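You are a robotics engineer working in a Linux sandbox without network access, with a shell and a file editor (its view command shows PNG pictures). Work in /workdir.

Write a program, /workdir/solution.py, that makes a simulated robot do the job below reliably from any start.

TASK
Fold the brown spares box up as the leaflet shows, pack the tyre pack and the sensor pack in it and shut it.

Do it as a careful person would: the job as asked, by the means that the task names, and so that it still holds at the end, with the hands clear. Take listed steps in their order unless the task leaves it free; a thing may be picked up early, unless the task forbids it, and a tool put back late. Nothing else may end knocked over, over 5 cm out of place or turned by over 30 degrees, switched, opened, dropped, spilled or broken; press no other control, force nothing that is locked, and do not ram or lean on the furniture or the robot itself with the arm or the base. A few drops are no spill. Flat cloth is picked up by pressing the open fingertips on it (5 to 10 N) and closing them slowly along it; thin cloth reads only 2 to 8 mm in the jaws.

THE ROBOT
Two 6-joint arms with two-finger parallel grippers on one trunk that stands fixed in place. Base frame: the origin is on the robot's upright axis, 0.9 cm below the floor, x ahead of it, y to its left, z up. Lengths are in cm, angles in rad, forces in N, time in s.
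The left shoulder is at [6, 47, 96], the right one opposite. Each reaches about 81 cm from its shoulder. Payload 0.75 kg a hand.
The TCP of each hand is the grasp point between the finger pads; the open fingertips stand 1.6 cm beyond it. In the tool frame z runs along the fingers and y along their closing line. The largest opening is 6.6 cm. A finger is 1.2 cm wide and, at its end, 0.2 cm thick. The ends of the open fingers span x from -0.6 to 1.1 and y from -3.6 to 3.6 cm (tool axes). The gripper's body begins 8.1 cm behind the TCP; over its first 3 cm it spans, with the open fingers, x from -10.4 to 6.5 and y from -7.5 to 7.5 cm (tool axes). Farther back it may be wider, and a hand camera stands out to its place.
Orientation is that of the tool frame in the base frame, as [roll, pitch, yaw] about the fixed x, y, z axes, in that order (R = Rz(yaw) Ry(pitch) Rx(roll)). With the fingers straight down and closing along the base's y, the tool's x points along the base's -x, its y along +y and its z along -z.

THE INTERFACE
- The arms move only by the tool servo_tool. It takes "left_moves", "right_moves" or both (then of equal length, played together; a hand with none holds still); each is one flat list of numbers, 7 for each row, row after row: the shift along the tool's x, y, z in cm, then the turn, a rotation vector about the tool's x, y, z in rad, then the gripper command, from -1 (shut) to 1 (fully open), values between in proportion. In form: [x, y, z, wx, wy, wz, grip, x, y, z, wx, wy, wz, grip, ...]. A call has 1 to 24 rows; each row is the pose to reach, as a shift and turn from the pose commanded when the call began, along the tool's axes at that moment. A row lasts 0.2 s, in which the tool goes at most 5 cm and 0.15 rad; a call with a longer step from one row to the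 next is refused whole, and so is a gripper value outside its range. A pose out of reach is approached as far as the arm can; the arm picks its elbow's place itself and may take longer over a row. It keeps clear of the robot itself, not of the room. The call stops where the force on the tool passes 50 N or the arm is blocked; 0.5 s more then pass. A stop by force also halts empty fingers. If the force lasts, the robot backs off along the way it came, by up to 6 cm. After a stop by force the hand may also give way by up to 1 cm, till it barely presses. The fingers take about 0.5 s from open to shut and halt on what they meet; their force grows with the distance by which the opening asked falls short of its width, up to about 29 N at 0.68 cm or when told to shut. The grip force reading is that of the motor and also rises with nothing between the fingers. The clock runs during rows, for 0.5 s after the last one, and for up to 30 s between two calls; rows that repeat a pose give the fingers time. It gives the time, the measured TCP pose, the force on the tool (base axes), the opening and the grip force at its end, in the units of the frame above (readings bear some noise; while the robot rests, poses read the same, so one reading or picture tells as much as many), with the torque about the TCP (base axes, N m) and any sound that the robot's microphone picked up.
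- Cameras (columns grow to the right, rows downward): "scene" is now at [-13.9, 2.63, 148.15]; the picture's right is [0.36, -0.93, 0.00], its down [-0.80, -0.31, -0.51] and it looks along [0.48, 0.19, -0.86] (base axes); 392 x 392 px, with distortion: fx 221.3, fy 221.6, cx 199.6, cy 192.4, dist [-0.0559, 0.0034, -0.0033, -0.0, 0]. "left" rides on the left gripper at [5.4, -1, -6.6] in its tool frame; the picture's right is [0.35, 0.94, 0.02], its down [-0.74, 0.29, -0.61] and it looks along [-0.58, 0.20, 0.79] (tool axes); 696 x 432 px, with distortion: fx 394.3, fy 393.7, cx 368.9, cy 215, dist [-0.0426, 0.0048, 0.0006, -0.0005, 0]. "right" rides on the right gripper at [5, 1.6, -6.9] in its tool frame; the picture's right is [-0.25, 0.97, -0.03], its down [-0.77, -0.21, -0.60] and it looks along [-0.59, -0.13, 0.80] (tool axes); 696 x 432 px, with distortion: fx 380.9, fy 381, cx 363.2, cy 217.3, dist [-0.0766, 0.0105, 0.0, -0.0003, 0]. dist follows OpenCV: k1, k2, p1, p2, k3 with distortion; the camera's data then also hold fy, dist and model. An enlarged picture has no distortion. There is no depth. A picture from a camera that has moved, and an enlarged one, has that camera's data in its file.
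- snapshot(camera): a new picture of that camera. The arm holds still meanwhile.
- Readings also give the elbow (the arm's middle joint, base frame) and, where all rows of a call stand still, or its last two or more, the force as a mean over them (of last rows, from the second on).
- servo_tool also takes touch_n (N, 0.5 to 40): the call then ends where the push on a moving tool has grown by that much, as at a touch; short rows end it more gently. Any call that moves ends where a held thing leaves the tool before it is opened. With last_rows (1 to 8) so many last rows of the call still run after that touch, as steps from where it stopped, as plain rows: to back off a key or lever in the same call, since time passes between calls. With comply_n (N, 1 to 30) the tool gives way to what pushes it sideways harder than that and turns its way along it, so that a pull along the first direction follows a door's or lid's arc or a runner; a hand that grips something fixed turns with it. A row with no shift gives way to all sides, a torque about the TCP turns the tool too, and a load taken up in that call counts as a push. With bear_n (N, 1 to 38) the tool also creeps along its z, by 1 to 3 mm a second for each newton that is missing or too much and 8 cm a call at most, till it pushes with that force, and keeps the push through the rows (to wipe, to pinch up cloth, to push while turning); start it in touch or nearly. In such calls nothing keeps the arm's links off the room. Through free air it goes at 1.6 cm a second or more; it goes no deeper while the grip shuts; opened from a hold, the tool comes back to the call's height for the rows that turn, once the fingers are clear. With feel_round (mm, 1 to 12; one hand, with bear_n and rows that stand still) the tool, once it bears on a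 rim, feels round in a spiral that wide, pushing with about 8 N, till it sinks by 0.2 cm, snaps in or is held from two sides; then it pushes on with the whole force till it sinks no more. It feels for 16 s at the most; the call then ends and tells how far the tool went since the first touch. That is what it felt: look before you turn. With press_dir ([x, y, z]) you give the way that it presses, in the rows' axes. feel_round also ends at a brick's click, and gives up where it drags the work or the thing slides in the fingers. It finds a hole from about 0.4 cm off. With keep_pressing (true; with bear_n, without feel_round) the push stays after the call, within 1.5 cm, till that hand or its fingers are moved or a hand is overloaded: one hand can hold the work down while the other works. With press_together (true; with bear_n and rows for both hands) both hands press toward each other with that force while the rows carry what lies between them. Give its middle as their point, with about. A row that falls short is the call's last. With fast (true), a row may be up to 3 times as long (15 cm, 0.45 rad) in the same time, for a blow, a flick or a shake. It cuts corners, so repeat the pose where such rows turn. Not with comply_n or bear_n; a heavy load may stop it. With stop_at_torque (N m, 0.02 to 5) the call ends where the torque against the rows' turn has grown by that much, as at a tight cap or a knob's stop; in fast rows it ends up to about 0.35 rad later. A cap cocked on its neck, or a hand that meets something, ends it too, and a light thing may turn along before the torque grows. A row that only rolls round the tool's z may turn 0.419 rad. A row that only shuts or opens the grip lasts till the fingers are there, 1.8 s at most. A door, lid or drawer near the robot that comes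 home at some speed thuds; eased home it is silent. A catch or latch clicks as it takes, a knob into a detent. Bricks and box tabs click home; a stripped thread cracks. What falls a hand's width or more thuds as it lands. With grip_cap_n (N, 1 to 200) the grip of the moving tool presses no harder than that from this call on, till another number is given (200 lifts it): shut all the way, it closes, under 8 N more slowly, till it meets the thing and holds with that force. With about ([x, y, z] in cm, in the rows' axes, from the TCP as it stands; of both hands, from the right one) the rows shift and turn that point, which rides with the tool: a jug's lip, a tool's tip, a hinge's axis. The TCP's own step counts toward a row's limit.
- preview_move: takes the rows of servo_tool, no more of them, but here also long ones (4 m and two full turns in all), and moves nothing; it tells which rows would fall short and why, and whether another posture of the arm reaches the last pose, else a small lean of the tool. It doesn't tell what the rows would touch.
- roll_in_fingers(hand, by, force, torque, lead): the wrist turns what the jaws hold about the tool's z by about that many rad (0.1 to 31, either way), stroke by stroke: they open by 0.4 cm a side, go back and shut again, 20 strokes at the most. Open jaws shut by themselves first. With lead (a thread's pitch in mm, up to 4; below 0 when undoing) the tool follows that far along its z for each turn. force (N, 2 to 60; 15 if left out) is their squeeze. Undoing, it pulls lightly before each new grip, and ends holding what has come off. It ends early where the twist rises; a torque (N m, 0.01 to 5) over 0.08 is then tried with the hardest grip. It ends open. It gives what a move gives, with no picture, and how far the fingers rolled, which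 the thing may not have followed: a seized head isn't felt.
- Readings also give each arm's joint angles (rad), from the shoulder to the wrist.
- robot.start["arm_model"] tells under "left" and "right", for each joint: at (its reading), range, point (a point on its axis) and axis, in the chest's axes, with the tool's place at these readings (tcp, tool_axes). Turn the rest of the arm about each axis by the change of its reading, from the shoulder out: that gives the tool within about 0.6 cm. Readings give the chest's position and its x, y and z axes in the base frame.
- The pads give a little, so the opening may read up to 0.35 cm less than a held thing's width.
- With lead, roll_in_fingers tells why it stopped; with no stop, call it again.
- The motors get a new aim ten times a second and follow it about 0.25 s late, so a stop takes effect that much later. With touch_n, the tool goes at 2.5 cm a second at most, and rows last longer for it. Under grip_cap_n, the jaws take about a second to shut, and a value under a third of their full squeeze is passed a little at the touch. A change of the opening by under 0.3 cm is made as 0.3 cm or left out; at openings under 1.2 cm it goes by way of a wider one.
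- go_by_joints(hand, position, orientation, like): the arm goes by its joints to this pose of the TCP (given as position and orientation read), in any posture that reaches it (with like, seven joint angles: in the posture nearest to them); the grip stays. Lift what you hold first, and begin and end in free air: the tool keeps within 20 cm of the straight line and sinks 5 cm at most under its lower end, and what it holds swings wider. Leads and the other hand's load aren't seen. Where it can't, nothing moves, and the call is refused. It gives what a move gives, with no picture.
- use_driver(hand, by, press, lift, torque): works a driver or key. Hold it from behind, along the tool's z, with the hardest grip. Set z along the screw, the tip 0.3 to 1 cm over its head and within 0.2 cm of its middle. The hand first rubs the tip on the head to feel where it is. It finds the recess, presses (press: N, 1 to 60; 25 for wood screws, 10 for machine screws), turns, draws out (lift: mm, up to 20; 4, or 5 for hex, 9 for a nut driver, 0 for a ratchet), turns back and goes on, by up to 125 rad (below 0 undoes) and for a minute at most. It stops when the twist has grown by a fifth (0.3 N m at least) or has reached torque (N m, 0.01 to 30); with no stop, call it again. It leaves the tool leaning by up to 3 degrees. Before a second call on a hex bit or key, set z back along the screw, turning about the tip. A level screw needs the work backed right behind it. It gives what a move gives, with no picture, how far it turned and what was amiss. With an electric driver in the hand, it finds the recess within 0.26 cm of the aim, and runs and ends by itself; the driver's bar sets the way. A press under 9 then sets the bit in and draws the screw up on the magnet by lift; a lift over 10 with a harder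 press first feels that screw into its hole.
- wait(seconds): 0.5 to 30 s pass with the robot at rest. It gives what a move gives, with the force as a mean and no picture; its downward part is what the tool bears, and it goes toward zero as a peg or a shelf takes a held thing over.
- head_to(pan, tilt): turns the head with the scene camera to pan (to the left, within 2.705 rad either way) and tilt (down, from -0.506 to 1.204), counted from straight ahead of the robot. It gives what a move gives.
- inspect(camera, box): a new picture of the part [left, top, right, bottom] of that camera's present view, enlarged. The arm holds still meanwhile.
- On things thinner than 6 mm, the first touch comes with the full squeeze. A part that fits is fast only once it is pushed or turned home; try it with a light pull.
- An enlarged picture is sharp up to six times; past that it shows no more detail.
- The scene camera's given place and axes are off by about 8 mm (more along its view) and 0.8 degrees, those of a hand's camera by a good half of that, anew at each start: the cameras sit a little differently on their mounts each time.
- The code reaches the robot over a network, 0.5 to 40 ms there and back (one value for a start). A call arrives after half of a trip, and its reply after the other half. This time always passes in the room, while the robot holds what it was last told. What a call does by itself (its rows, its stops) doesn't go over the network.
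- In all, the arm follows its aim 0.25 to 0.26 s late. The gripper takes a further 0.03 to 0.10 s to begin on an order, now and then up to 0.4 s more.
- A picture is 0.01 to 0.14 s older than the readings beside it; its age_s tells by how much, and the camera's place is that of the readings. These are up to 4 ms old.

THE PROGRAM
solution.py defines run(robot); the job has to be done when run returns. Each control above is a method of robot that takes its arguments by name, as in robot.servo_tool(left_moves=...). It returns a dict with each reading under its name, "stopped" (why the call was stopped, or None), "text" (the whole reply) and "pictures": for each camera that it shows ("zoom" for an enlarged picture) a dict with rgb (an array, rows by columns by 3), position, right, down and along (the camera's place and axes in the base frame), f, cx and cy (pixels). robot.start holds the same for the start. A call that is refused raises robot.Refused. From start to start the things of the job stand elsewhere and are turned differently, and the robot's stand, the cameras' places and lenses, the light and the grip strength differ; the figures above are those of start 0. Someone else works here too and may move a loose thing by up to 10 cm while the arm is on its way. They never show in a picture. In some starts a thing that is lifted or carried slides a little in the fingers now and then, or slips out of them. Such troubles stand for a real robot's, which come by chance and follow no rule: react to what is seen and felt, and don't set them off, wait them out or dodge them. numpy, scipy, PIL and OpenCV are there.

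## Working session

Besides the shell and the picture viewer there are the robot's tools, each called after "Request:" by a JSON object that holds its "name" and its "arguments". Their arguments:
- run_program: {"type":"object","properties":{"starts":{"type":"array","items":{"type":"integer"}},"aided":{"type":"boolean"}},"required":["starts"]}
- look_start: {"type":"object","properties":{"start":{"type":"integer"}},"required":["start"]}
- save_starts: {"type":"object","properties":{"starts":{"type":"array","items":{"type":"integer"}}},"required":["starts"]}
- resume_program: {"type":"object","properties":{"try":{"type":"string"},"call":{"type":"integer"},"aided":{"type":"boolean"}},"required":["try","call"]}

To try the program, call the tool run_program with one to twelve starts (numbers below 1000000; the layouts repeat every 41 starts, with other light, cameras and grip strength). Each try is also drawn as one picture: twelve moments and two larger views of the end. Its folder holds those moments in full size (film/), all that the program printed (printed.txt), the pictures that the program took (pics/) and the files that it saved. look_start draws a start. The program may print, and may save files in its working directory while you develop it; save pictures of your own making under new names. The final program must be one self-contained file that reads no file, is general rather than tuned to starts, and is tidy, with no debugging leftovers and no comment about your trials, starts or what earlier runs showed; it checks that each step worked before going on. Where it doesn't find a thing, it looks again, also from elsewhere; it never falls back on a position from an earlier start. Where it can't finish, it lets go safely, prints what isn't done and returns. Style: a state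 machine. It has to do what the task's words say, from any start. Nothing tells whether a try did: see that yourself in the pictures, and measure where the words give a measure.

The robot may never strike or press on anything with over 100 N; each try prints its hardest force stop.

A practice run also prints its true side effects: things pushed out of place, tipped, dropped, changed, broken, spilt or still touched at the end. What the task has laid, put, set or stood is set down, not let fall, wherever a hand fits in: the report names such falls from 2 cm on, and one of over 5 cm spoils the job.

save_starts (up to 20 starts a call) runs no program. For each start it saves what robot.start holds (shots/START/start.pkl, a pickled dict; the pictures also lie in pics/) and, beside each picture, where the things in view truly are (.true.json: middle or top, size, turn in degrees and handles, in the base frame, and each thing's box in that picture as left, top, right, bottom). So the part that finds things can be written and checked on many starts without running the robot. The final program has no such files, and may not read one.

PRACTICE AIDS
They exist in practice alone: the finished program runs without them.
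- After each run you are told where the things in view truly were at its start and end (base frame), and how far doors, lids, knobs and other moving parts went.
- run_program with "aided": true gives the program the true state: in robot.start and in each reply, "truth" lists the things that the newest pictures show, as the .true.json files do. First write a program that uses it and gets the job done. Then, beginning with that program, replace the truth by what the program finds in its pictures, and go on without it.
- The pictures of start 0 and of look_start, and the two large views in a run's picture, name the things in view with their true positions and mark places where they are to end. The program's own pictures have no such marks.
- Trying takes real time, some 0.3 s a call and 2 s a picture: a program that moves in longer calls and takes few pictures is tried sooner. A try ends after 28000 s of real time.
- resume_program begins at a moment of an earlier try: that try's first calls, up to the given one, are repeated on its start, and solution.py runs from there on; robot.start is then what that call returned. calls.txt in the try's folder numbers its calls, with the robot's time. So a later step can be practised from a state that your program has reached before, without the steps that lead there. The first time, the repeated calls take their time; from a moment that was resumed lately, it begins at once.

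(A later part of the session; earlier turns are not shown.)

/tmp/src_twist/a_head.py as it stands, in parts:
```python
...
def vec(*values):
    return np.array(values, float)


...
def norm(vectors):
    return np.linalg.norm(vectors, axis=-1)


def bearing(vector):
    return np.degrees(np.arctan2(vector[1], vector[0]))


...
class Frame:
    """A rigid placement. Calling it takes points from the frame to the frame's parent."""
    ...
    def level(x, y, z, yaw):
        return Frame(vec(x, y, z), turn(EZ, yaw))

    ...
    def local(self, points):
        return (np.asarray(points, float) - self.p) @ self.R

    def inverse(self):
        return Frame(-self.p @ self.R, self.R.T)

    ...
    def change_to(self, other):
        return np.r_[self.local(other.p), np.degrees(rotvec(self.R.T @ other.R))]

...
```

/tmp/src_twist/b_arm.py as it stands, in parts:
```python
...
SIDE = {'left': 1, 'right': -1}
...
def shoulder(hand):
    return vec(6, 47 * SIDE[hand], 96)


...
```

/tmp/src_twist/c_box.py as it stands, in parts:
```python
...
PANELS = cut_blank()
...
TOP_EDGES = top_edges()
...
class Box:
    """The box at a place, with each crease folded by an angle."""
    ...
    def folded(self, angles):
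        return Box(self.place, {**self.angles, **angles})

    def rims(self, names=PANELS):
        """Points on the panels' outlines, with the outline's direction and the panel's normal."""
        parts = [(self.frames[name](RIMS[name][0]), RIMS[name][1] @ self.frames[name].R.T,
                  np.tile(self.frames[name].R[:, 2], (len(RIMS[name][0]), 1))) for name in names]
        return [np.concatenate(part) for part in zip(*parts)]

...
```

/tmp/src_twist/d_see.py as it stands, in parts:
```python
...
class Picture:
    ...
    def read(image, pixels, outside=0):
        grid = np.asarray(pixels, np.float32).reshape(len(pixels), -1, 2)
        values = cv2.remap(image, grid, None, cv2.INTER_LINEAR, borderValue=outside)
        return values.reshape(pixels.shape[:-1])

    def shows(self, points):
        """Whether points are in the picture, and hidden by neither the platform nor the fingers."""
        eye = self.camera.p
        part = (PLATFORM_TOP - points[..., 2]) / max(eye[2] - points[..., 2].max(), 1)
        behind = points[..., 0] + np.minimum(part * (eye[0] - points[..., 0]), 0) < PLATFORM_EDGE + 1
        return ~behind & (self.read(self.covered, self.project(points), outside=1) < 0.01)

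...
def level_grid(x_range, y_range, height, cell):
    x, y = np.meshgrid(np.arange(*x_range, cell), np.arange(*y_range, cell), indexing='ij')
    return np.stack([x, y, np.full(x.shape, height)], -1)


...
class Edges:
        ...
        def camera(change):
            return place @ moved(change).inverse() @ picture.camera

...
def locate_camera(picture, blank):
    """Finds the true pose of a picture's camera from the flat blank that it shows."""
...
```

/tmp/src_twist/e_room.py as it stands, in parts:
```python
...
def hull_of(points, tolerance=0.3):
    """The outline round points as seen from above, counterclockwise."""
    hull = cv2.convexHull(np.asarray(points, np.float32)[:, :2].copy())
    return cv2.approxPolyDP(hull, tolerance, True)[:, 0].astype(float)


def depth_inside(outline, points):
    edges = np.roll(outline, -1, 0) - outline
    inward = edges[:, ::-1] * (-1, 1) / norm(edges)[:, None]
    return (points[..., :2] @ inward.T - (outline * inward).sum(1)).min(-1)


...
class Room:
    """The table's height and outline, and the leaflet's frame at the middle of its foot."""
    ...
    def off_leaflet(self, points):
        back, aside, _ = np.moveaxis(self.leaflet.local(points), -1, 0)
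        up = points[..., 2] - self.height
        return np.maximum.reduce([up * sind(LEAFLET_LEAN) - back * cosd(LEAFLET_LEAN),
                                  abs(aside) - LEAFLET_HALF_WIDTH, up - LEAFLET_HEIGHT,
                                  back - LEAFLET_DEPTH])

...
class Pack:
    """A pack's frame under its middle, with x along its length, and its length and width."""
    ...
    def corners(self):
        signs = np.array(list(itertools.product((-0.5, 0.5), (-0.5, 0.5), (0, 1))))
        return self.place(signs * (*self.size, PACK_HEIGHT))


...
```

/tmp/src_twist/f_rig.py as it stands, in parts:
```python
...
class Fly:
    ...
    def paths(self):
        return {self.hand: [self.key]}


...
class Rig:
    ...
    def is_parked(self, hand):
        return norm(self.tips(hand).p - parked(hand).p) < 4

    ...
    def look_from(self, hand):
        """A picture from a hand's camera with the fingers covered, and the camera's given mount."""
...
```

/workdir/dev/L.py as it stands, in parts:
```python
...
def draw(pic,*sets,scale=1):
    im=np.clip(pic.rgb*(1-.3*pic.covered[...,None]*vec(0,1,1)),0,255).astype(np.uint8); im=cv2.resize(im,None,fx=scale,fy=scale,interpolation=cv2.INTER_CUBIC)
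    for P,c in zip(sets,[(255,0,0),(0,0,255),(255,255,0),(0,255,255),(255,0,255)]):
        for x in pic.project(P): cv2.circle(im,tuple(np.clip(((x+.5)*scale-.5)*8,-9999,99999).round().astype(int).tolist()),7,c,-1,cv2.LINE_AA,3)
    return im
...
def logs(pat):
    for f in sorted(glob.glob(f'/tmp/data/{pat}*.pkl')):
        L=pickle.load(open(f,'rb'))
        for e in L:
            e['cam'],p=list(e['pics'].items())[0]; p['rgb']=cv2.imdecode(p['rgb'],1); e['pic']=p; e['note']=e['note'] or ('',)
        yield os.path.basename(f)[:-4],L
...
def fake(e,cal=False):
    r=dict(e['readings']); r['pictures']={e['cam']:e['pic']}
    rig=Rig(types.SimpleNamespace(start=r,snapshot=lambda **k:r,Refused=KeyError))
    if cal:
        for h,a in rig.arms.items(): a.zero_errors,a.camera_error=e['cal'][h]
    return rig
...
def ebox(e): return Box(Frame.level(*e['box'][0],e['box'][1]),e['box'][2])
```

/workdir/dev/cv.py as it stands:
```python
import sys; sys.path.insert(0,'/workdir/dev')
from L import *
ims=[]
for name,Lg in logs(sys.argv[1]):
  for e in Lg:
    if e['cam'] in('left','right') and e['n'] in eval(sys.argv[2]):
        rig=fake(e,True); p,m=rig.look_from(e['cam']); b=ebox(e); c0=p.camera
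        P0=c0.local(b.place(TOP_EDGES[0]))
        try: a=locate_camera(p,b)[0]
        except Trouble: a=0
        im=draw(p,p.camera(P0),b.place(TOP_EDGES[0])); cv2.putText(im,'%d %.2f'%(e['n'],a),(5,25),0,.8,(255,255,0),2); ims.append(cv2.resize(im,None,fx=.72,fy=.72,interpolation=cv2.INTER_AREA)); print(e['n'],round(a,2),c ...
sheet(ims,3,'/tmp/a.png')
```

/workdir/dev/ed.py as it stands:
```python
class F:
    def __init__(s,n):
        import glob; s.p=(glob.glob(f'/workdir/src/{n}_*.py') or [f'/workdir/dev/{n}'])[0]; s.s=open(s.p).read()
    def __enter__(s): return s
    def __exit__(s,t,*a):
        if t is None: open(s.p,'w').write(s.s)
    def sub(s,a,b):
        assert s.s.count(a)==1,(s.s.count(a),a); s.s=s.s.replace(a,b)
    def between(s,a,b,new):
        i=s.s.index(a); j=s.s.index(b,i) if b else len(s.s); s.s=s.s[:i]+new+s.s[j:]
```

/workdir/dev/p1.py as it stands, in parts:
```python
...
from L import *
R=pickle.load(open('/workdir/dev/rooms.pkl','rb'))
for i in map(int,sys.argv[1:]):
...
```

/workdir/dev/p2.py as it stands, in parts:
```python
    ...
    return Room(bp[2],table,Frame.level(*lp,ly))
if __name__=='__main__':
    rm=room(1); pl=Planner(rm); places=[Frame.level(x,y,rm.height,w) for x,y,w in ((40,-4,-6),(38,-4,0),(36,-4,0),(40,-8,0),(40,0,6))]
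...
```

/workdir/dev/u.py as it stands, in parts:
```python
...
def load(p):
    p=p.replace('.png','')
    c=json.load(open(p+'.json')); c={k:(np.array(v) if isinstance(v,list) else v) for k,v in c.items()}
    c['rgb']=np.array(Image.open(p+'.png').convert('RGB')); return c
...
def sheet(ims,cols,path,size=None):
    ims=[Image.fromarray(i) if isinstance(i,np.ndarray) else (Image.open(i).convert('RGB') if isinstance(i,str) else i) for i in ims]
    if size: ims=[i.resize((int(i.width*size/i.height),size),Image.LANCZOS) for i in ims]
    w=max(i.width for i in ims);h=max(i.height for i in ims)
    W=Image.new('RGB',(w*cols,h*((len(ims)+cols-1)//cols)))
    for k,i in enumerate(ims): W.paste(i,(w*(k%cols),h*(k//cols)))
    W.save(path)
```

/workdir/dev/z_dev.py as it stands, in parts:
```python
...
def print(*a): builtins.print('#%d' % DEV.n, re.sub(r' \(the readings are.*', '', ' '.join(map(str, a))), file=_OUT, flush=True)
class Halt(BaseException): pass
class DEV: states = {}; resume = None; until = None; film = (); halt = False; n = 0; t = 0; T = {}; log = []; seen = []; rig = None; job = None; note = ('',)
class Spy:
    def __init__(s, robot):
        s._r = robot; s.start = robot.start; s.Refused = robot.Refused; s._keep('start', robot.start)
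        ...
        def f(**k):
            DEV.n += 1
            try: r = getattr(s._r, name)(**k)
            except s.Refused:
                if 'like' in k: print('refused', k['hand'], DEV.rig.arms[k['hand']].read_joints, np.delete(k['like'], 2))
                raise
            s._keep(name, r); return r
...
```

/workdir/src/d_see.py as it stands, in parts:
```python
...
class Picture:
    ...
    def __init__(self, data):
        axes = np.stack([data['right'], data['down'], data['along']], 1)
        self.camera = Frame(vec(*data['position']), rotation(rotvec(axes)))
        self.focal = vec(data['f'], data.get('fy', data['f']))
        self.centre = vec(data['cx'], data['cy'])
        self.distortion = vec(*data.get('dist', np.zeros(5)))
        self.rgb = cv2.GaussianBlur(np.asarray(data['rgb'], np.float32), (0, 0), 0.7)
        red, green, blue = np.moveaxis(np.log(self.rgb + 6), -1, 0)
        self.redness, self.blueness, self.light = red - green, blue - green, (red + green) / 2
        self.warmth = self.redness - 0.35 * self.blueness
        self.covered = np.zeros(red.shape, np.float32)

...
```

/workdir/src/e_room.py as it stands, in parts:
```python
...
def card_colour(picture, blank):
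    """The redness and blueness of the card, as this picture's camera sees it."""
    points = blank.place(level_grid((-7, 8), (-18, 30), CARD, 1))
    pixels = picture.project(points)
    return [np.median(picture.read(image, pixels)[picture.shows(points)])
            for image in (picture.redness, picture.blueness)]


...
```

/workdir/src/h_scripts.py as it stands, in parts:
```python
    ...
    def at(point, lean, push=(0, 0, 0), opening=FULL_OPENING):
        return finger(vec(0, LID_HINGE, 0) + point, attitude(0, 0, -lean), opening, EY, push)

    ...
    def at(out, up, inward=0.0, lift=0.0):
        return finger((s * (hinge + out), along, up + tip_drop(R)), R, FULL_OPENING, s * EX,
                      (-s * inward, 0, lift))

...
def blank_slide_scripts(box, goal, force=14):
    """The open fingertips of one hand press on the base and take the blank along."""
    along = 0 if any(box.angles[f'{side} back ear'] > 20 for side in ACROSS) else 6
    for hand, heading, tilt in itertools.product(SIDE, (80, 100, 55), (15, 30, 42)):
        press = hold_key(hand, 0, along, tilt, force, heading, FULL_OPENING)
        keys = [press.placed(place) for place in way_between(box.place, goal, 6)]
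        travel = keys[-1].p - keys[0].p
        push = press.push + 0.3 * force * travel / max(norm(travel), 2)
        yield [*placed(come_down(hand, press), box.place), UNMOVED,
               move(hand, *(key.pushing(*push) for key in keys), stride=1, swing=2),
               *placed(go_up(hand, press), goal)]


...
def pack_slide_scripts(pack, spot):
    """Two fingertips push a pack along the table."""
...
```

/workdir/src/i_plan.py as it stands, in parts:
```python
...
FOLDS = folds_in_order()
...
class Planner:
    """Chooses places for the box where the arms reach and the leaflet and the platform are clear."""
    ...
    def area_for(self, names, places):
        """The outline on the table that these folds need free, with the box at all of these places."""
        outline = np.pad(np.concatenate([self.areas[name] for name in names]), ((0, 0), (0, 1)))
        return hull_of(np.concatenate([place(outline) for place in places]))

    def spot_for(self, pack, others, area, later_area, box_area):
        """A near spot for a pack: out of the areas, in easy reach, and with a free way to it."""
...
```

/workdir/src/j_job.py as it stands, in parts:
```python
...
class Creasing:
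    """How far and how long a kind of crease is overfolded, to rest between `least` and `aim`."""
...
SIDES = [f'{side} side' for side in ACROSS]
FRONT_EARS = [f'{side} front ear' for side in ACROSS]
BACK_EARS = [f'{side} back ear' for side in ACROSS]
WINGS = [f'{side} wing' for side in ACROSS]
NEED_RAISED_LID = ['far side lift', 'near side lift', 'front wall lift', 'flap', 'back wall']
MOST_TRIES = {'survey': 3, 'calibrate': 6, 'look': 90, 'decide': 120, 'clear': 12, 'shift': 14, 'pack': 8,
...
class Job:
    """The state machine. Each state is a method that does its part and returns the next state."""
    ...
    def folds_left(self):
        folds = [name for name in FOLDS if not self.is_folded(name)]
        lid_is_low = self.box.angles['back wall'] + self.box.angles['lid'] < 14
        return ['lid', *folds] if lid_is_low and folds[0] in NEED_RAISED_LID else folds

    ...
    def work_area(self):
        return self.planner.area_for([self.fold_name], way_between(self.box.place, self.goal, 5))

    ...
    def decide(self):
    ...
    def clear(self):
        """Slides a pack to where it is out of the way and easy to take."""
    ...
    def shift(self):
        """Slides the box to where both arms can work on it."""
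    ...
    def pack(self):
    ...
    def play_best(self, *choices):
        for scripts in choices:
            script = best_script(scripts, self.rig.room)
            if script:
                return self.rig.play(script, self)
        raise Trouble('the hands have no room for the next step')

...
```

View /tmp/a.png

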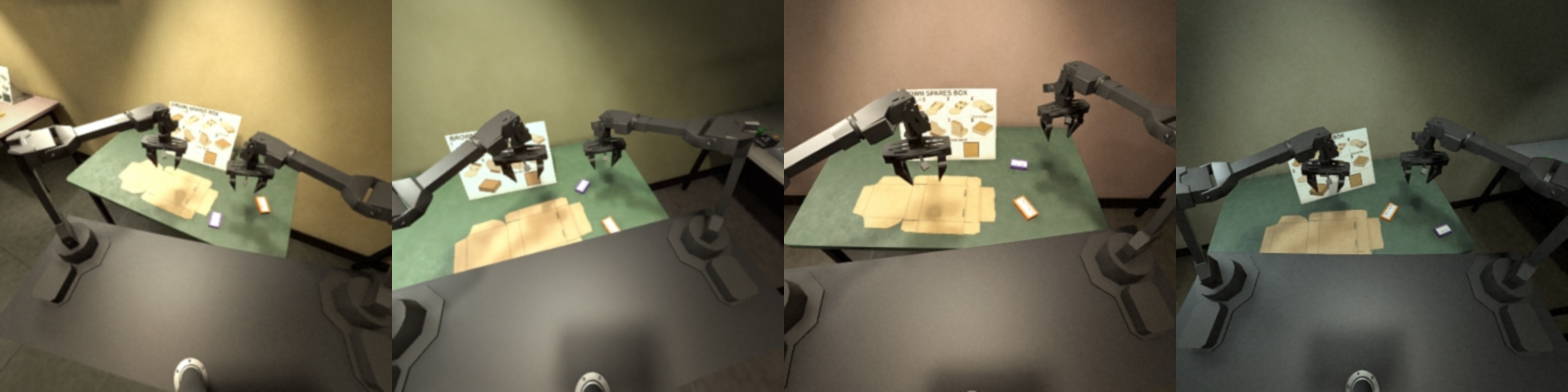

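```bash
cd /workdir; cat > /tmp/e.py <<'E'
import sys; sys.path.insert(0,'/workdir/dev')
from ed import F
with F('d') as f:
    f.sub('''        self.redness, self.blueness, self.light = red - green, blue - green, (red + green) / 2
''','''        # Where glare cuts the red off, the redness is put back to that of card, or half of it on white.
        cut_red, _, cut_blue = np.moveaxis(np.clip((self.rgb - 243) / 8, 0, 1), -1, 0)
        self.redness = red - green + cut_red * np.maximum(0.2 - 0.1 * cut_blue - red + green, 0)
        self.blueness, self.light = blue - green, (red + green) / 2
''')
E
python3 /tmp/e.py; python3 - <<'E'
import sys; sys.path.insert(0,'/workdir/dev')
from L import *
for name,Lg in logs('080_start3'): print([e['n'] for e in Lg if e['cam']=='right'])
E
python3 dev/cv.py 080_start3 'range(44,80)'
```

```text
[45, 48, 51, 54, 57, 60, 64, 68, 71, 74, 78]
45 0 [ 7.28  4.35  3.32 -0.38  5.24 -6.03]
48 0.2 [ 6.24 -3.97 -0.04 -3.17 -4.08  6.27]
51 0.98 [-1.44 -1.63 -0.12 -0.42  5.23 -0.89]
54 0.99 [-1.4  -2.06  0.49  2.73  4.06 -3.27]
57 0.95 [-1.76  0.58  1.32  3.21  3.32 -4.62]
60 0.98 [ 0.31 -0.66  1.41  2.87  3.37 -5.28]
64 1.0 [-1.95 -1.29  1.46  2.    1.73 -5.88]
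68 0.99 [-1.39 -1.8   1.62 -0.44  0.92 -6.96]
71 0.98 [ 0.08  0.82  1.87 -1.02 -0.12 -5.94]
74 0.47 [-0.03 -1.78  1.29 -3.07  1.02 -5.99]
78 0.98 [ 0.35 -1.26  1.85 -3.08  4.06 -3.82]
```

View /tmp/a.png

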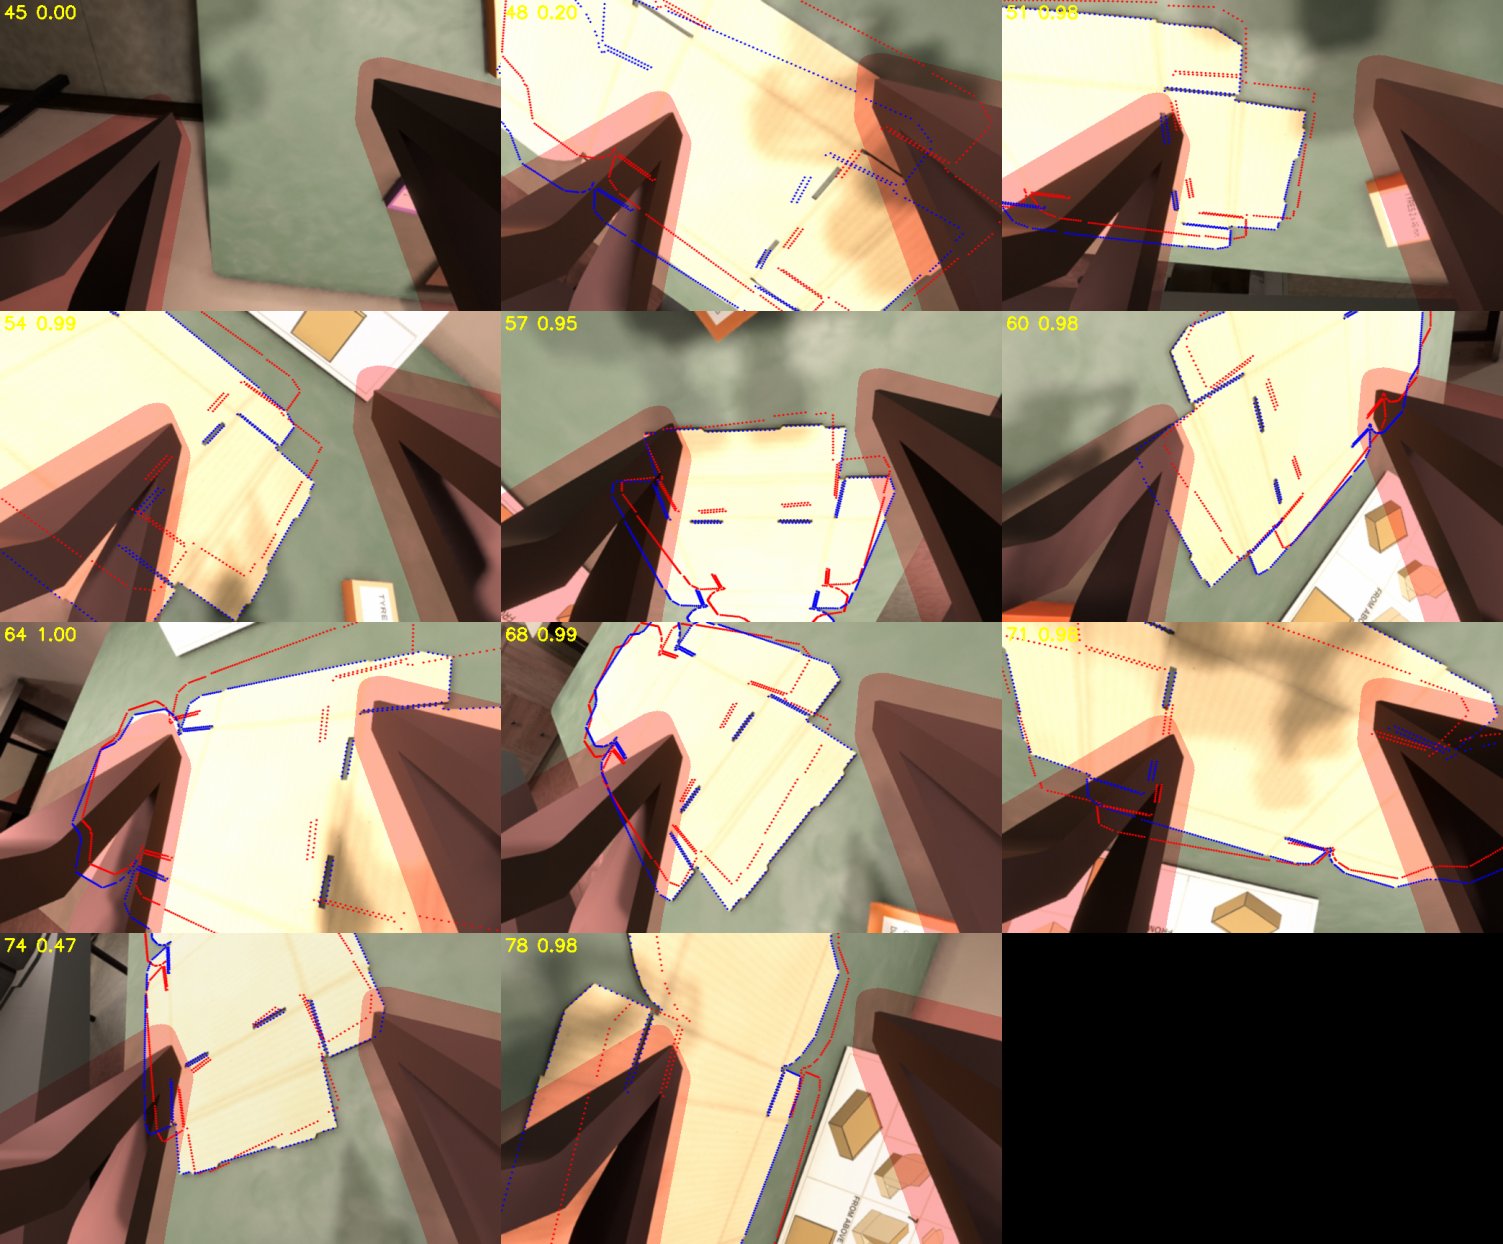

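```bash
cd /workdir; cat > /tmp/e.py <<'E'
import sys; sys.path.insert(0,'/workdir/dev')
from ed import F
with F('d') as f:
    f.between('''        # Where glare cuts''','''        self.covered =''','''        self.redness, self.blueness, self.light = red - green, blue - green, (red + green) / 2
        # Glare bleaches the card, so what is very bright counts as warm, too.
        glare = np.clip((self.rgb[..., 1] - 195) / 40, 0, 1)
        self.warmth = self.redness - 0.35 * self.blueness + 0.15 * glare
''')
with F('e') as f:
    f.sub('''    return [np.median(picture.read(image, pixels)[picture.shows(points)])
            for image in (picture.redness, picture.blueness)]
''','''    redness, blueness = (np.median(picture.read(image, pixels)[picture.shows(points)])
                         for image in (picture.redness, picture.blueness))
    return max(redness, 0.12), min(blueness, -0.22)
''')
    f.sub('''as this picture's camera sees it."""''','''as this picture's camera would see it without glare."""''')
E
python3 /tmp/e.py; cat > /tmp/q.py <<'E'
import sys; sys.path.insert(0,'/workdir/dev')
from L import *
for name,Lg in logs(sys.argv[1]):
  o=[]
  for e in Lg:
    if e['cam'] in('left','right') and e['note'][0]=='calibrate':
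        rig=fake(e,True)
        if rig.is_parked(e['cam']): o.append('|'); continue
        p,m=rig.look_from(e['cam']); b=ebox(e)
        try: a=locate_camera(p,b)[0]
        except Trouble: a=0
        o.append('%.0f'%(100*a)+('(#%d)'%e['n'] if a<.6 else ''))
  print(name,*o,flush=True)
E
python3 /tmp/q.py '080_start[023]' & python3 /tmp/q.py '080_start[456]'; wait
```

```text
080_start0 | 73 76 74 81 82 71 79 80 79 86 | 70 60(#52) 69 72 73 69 67 74 89 69
080_start4 | 67 63 72 78 65 77 85 56(#34) 85 79 | 69 100 74 64 70 69 82 81 58(#72) 90 | 71 72 82 74 75 86 66 77 78 77 | 81 98 77 80 84 72 81 68 79 67
080_start2 | 68 87 47(#18) 70 80 85 58(#32) 81 78 72 | 86 80 84 76 75 80 78 67 82 99 | 79 86 98 62 70 74 95 73 60 100 | 83 100 100 78 81 74 82 90 95 78
080_start5 | 72 98 74 78 96 83 73 77 89 81 | 77 79 79 85 79 75 81 66 81 85 | 83 66 66 79 83 67 71 98 88 | 100 67 80 81 69 86 84 86 83 88
080_start3 | 18(#12) 66 69 96 99 70 87 96 72 89 | 22(#48) 75 85 59(#57) 74 86 79 85 85 97
080_start6 | 75 73 100 73 68 81 71 79 75 76 | 83 76 78 67 71 85 67 70 83 75 | 0(#126) 69 67 85 67 82 71 73 77 85 | 74 90 43(#168) 85 49(#175) 84 85 68 86 83
```

```bash
cd /workdir; cat > /tmp/q2.py <<'E'
import sys; sys.path.insert(0,'/workdir/dev')
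from L import *
ims=[]
for r,ns in (('080_start2',[18]),('080_start3',[12,48]),('080_start6',[126,168,175])):
 for name,Lg in logs(r):
  for e in Lg:
    if e['cam'] in('left','right') and e['n'] in ns:
        rig=fake(e,True); p,m=rig.look_from(e['cam']); b=ebox(e); c0=p.camera
        P0=c0.local(b.place(TOP_EDGES[0]))
        try: a=locate_camera(p,b)[0]
        except Trouble: a=0
        im=draw(p,p.camera(P0),b.place(TOP_EDGES[0])); cv2.putText(im,'%d %.2f'%(e['n'],a),(5,25),0,.8,(255,255,0),2); ims.append(cv2.resize(im,None,fx=.62,fy=.62,interpolation=cv2.INTER_AREA)); print(e['n'],round(a,2),c0.change_to(p.camera))
sheet(ims,3,'/tmp/a.png')
E
python3 /tmp/q2.py
```

```text
18 0.47 [-7.85  3.32  3.02  3.38 15.52 -1.1 ]
12 0.18 [-2.31 12.    2.02 15.28  6.81  4.07]
48 0.22 [  5.4  -11.19   0.41 -14.2   -0.88  -2.28]
126 0.0 [ 5.81  2.19  2.99 -0.34 -1.29  1.51]
168 0.43 [-2.3   3.62 -1.94  5.93  2.54  1.54]
175 0.49 [-0.11 -0.58 -0.42 -0.86  0.    0.02]
```

View /tmp/a.png

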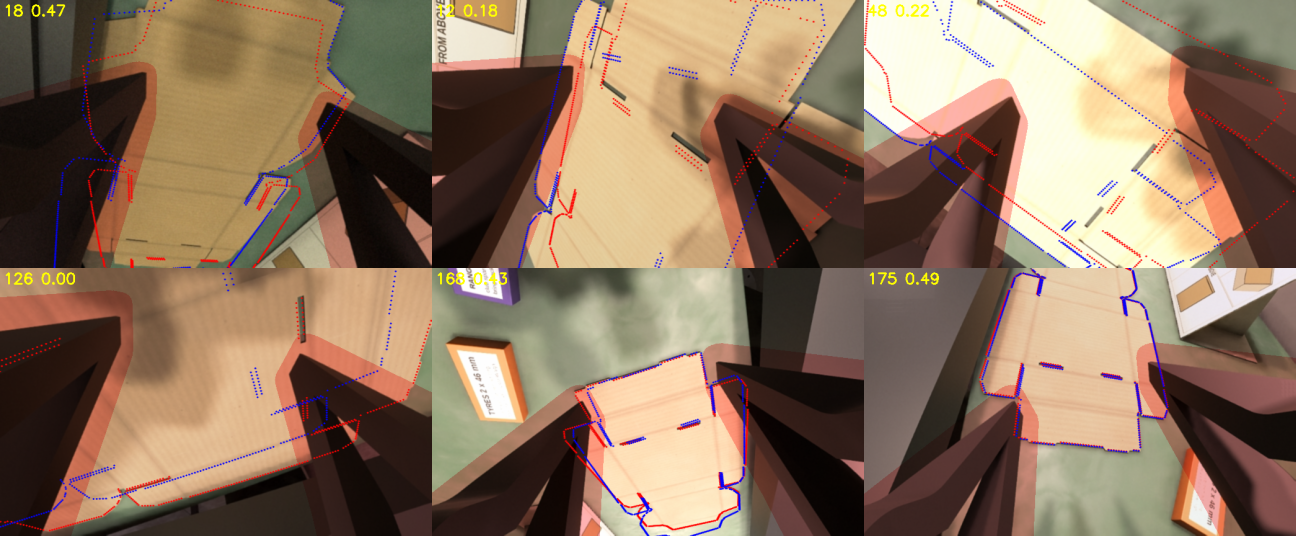

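```bash
cd /workdir; cat > dev/lay.py <<'E'
import sys; sys.path.insert(0,'/workdir/dev')
from L import *
RM=pickle.load(open('/workdir/dev/rooms.pkl','rb'))
def layout(i):
    bp,by,table,lp,ly,pk=RM[i]
    if i==18: lp,ly=(72.2,-.4,74),-6
    if i==14: lp,ly=(53,18,74),-15
    room=Room(bp[2],table,Frame.level(*lp,ly)); box=Box(Frame.level(*bp,by))
    return room,box,{n:Pack(Frame.level(*t['centre'][:2],bp[2],t['yaw']),vec(*t['size'][:2])) for n,t in pk.items()}
class Plan:
    S=2.6
    def __init__(s,room,title):
        s.im=np.full((int(80*s.S),int(125*s.S),3),255,np.uint8); s.poly(room.table,(200,230,200),1)
        s.poly(room.leaflet([[0,-21,0],[0,21,0],[19,21,0],[19,-21,0]]),(170,170,170),1); s.poly([[17.7,-70],[17.7,70],[0,70],[0,-70]],(90,90,90),1)
        for h in SIDE: cv2.circle(s.im,tuple(s.px([shoulder(h)])[0].tolist()),int(58*s.S),(0,0,255),1,cv2.LINE_AA)
        cv2.putText(s.im,str(title),(3,14),0,.5,(0,0,0))
    def px(s,P): P=np.array(P,float); return (np.c_[55-P[:,1],90-P[:,0]]*s.S).round().astype(np.int32)
    def poly(s,P,c,fill=0,closed=True): cv2.fillPoly(s.im,[s.px(P)],c,cv2.LINE_AA) if fill else cv2.polylines(s.im,[s.px(P)],closed,c,1,cv2.LINE_AA)
    def box(s,b,c=(220,170,100),fill=1):
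        for n in PANELS: s.poly(b.frames[n](PANELS[n].outline),c,fill)
    def packs(s,P,fill=1):
        for n,p in P.items(): s.poly(hull_of(p.corners()),(255,100,0) if 'tyre' in n else (120,0,200),fill)
if __name__=='__main__':
    ims=[]
    for i in range(20):
        room,box,P=layout(i); p=Plan(room,i); p.box(box); p.packs(P); ims.append(p.im)
    sheet(ims,5,'/tmp/a.png')
E
python3 dev/lay.py
```

```text
(no output)
```

View /tmp/a.png

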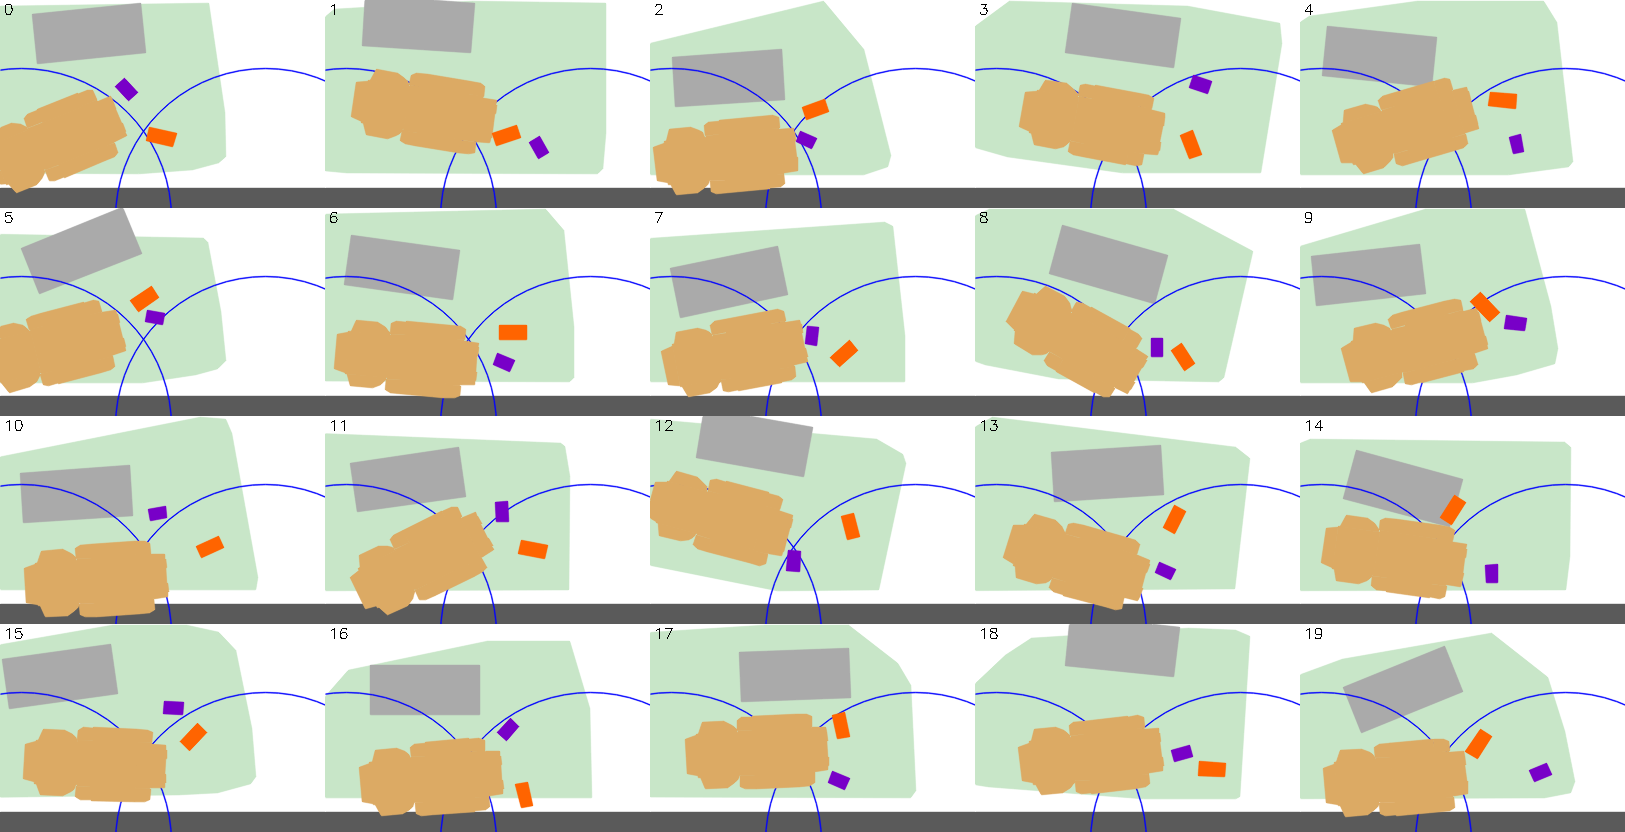

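```bash
cd /workdir; cat > /tmp/e.py <<'E'
import sys; sys.path.insert(0,'/workdir/dev')
from ed import F
with F('h') as f:
    f.sub("slope = max(angle, 47 - 4.8 * p[2])","slope = max(angle, 47 + 1.7 * opening - 4.8 * p[2])")
with F('i') as f:
    f.sub("PACK_HEIGHT + 1.5]","PACK_HEIGHT + 1]")
    f.between("    def spot_for(",None,'''    def spots_for(self, pack, others, area, later_area, box_area):
        """The best spots to push a pack to: out of the areas, in easy reach, and with a free way."""
        room, start = self.room, pack.place.p
        spots = level_grid((27, 66), (-56, 8), room.height, 1.5).reshape(-1, 3)
        spots = spots[norm(spots - start) > 4]
        lengths = norm(spots - start)
        behind = -6 * (spots - start) / lengths[:, None]
        ways = start + np.linspace(0.1, 1, 10)[:, None, None] * (spots - start)

        def short_of(needed, distance):
            return np.maximum(needed - distance, 0)

        def reach(hand, points):
            return norm((points - shoulder(hand))[..., :2])

        stretch = np.min([np.maximum(reach(hand, start + behind), reach(hand, spots + behind))
                          for hand in SIDE], 0)
        cost = (0.1 * lengths + 10 * short_of(stretch, 70)
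                + 10 * short_of(4, room.off_leaflet(start + behind))
                + 3 * short_of(3 + pack.size[0] / 2, -depth_inside(area, spots))
                + 0.6 * short_of(3 + pack.size[0] / 2, -depth_inside(later_area, spots))
                + 5 * short_of(6, depth_inside(room.table, spots))
                + 5 * short_of(min(8, room.off_leaflet(start)), room.off_leaflet(ways).min(0))
                + 0.5 * short_of(4, -depth_inside(box_area, ways).max(0))
                + 0.3 * short_of(reach('right', spots), 48) + 2 * short_of(reach('right', spots), 62))
        for other in others:
            cost += (short_of(11, norm(spots - other.place.p))
                     + 0.7 * short_of(8, norm(ways - other.place.p).min(0))
                     + 5 * short_of(3, -depth_inside(hull_of(other.corners()), start + behind)))
        return spots[np.argsort(cost)[:120:4]]


''')
with F('j') as f:
    f.between("        spot = self.planner.spot_for(","        return self.look",'''        spots = self.planner.spots_for(pack, others.values(), self.work_area(),
                                       self.planner.area_for(self.folds_left(), [self.goal]),
                                       hull_of(self.box.rims()[0]))
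        self.play_best(*(pack_slide_scripts(pack, spot) for spot in spots))
''')
E
python3 /tmp/e.py; cat > dev/sim.py <<'E'
# plans a whole job offline, with ideal folds and pushes
import sys; sys.path.insert(0,'/workdir/dev')
from lay import *
import L
def sim(i,jit=0):
    room,box,P=layout(i); rs=np.random.RandomState(i+100*jit)
    if jit:
        D=Frame.level(*box.place.p,0); D=D@Frame.level(rs.uniform(-2,2),rs.uniform(-4,4),0,rs.uniform(-4,4))@D.inverse()
        room=Room(room.height,D(np.c_[room.table,0*room.table[:,0]])[:,:2],D@room.leaflet); box=box.at(D@box.place); P={n:replace(p,place=D@p.place@Frame.level(0,0,0,rs.uniform(0,180))) for n,p in P.items()}
    j=Job.__new__(Job); j.packs=dict(P); j.tries=Counter(); j.locked=False; j.box=box; j.planner=Planner(room); j.calibrated_at=box.place
    j.creasing={'side': Creasing(82, 87, 150, 12), 'front ear': Creasing(76, 85, 146, 6),'back ear': Creasing(87, 92, 153, 10), 'wing': Creasing(87, 93, 156, 8),'flap': Creasing(48, 57, 110, 0.5)}
    played=[]; j.rig=types.SimpleNamespace(room=room,play=lambda s,c=None:played.append(s)); pl=Plan(room,i); pl.box(box,(235,215,180)); pl.packs(P,0); o=[]; t0=time.time()
    for k in range(70):
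        st=j.decide(); nm=st and st.__name__
        if not st: break
        try:
            if nm=='calibrate': j.calibrated_at=j.box.place
            elif nm=='shift': j.shift(); j.box=j.box.at(Frame(j.goal.p.copy(),j.goal.R)); o.append('[%s %.0f %.0f %.0f]'%(j.fold_name,*j.goal.p[:2],j.goal.yaw)); pl.box(j.box,(150,100,40),0)
            elif nm=='fold':
                if j.fold_name in('far side','front'): pl.poly(j.work_area(),(0,160,160))
                j.box=j.box.folded(FOLDS[j.fold_name].leaves); j.locked|=j.fold_name=='roll'
            elif nm=='pack' and j.pack().__name__=='look': o.append('P')
            else:
                j.clear(); s=played[-1]; h=s[0].hand; a,b=s[3].paths[h][0].p,s[0].key.p; d=(a-b)*(1,1,0); p=j.packs[j.pack_name]
                q=a+3.5*d/norm(d)+rs.normal(0,.8,3); pl.poly([p.place.p,q],(0,0,0),closed=False)
                j.packs[j.pack_name]=replace(p,place=Frame.level(*q[:2],room.height,bearing(d)+90*rs.randint(2))); o.append('%s%s(%.0f,%.0f)'%(h[0].upper(),j.pack_name[0],*q[:2])); pl.packs({j.pack_name:j.packs[j.pack_name]})
                j.tries['clear']+=1
                if j.tries['clear']>10: o.append('ENDLESS'); break
        except Trouble as t: o.append('TROUBLE %s %s'%(nm,t)); break
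    print(i,jit,'%.0fs'%(time.time()-t0),*o,flush=True); return pl.im
if __name__=='__main__':
    from multiprocessing import Pool
    with Pool(2) as p: ims=p.starmap(sim,[(i,int(sys.argv[2]) if len(sys.argv)>2 else 0) for i in eval(sys.argv[1])],1)
    sheet(ims,5,'/tmp/a.png')
E
OMP_NUM_THREADS=1 python3 dev/sim.py 'range(20)'
```

```text
0 0 7s Rt(64,-21) Ls(60,-6) [lid 40 -12 0] Rs(64,-13) Rs(56,-8) Rs(56,-14) P P P P P P P P P P P P P P P P P P P P P P P P P P P P P P P P P P P P P P P P P P P P P P
1 0 7s Rs(34,-40) Rt(49,-39) [lid 40 -12 0] P P P P P P P P P P P P P P P P P P P P P P P P P P P P P P P P P P P P P P P P P P P P P P P P P
The box is folded, packed and shut.
2 0 3s Rt(60,-23) Rs(58,-13) [lid 36 -16 12] [near side lift 38 -14 0] [far wing 38 -14 12] P P
3 0 7s Rt(31,-39) [lid 40 -12 0] P P P P P P P P P P P P P P P P P P P P P P P P P P P P P P P P P P P P P P P P P P P P P P P P P P
4 0 7s [lid 34 0 6] Rs(32,-38) Rt(52,-37) [near side lift 41 -10 0] P P P P P P P P P P P P P P P P P P P P P P P P P P P P P P P P P P P P P P P P P P P P P P P P
5 0 7s Rs(60,-22) Rt(61,-14) [lid 40 -12 0] P Rt(60,-17) P P P P P P P P P P P P P P P P P P P P P P P P P P P P P P P P P P P P P P P P P P P P P P P
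6 0 7s Rt(45,-21) Rs(29,-24) [lid 32 4 -6] [near side lift 40 12 -6] Rs(29,-32) Rt(60,-32) [far side 41 -8 6] P P P P P P P P P P P P P P P P P P P P P P P P P P P P P P P P P P P P P P P P P P P P P
7 0 7s Rt(60,-34) Rs(60,-22) [lid 38 -16 12] [near side lift 40 -12 0] [far wing 40 -12 12] Rs(32,-37) P P P P P P P P P P P P P P P P P P P P P P P P P P P P P P P P P P P P P P P P P P P P P P
The box is folded, packed and shut.
8 0 3s Rs(45,-24) [lid 34 2 -6] [near side lift 42 12 -6] Rt(29,-35) Rs(50,-29) [front 38 -6 -6] P P
9 0 7s Rt(56,-34) [lid 34 0 6] Rs(60,-23) [near side lift 40 -12 0] P P P P P P P P P P P P P P P P P P P P P P P P P P P P P P P P P P P P P P P P P P P P P P P P P
The box is folded, packed and shut.
10 0 3s Rt(60,-31) [lid 36 -16 12] Rs(58,-19) [near side lift 38 -14 0] [far wing 38 -14 12] Rs(54,-19) P P
The box is folded, packed and shut.
12 0 3s Rt(57,-34) Rs(60,-23) [lid 40 -12 0] P P
11 0 7s [lid 31 2 0] Rt(60,-32) Rs(59,-20) [near side lift 40 -12 0] Rs(63,-23) P P P P P P P P P P P P P P P P P P P P P P P P P P P P P P P P P P P P P P P P P P P P P P P
14 0 1s Rs(31,-27) TROUBLE clear the hands have no room for the next step
13 0 7s Rs(29,-27) [lid 34 0 -6] Rs(30,-37) Rt(51,-40) [near side lift 40 -12 0] P P P P P P P P P P P P P P P P P P P P P P P P P P P P P P P P P P P P P P P P P P P P P P P
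The box is folded, packed and shut.
16 0 3s [lid 31 4 0] Rt(30,-41) Rs(53,-37) [near side lift 40 -12 0] [far wing 39 -12 6] P P
15 0 7s [lid 32 4 0] Rt(57,-33) Rs(34,-36) [near side lift 40 -8 -6] P P P P P P P P P P P P P P P P P P P P P P P P P P P P P P P P P P P P P P P P P P P P P P P P P
The box is folded, packed and shut.
17 0 3s Rt(51,-39) Rs(31,-36) [lid 41 -10 0] P P
18 0 7s Rt(33,-39) Rs(47,-38) [lid 41 -10 0] P P P P P P P P P P P P P P P P P P P P P P P P P P P P P P P P P P P P P P P P P P P P P P P P P
19 0 7s Rt(45,-28) [lid 34 0 6] Rt(51,-40) [near side lift 42 -12 6] [far wing 42 -12 18] P P P P P P P P P P P P P P P P P P P P P P P P P P P P P P P P P P P P P P P P P P P P P P P P
```

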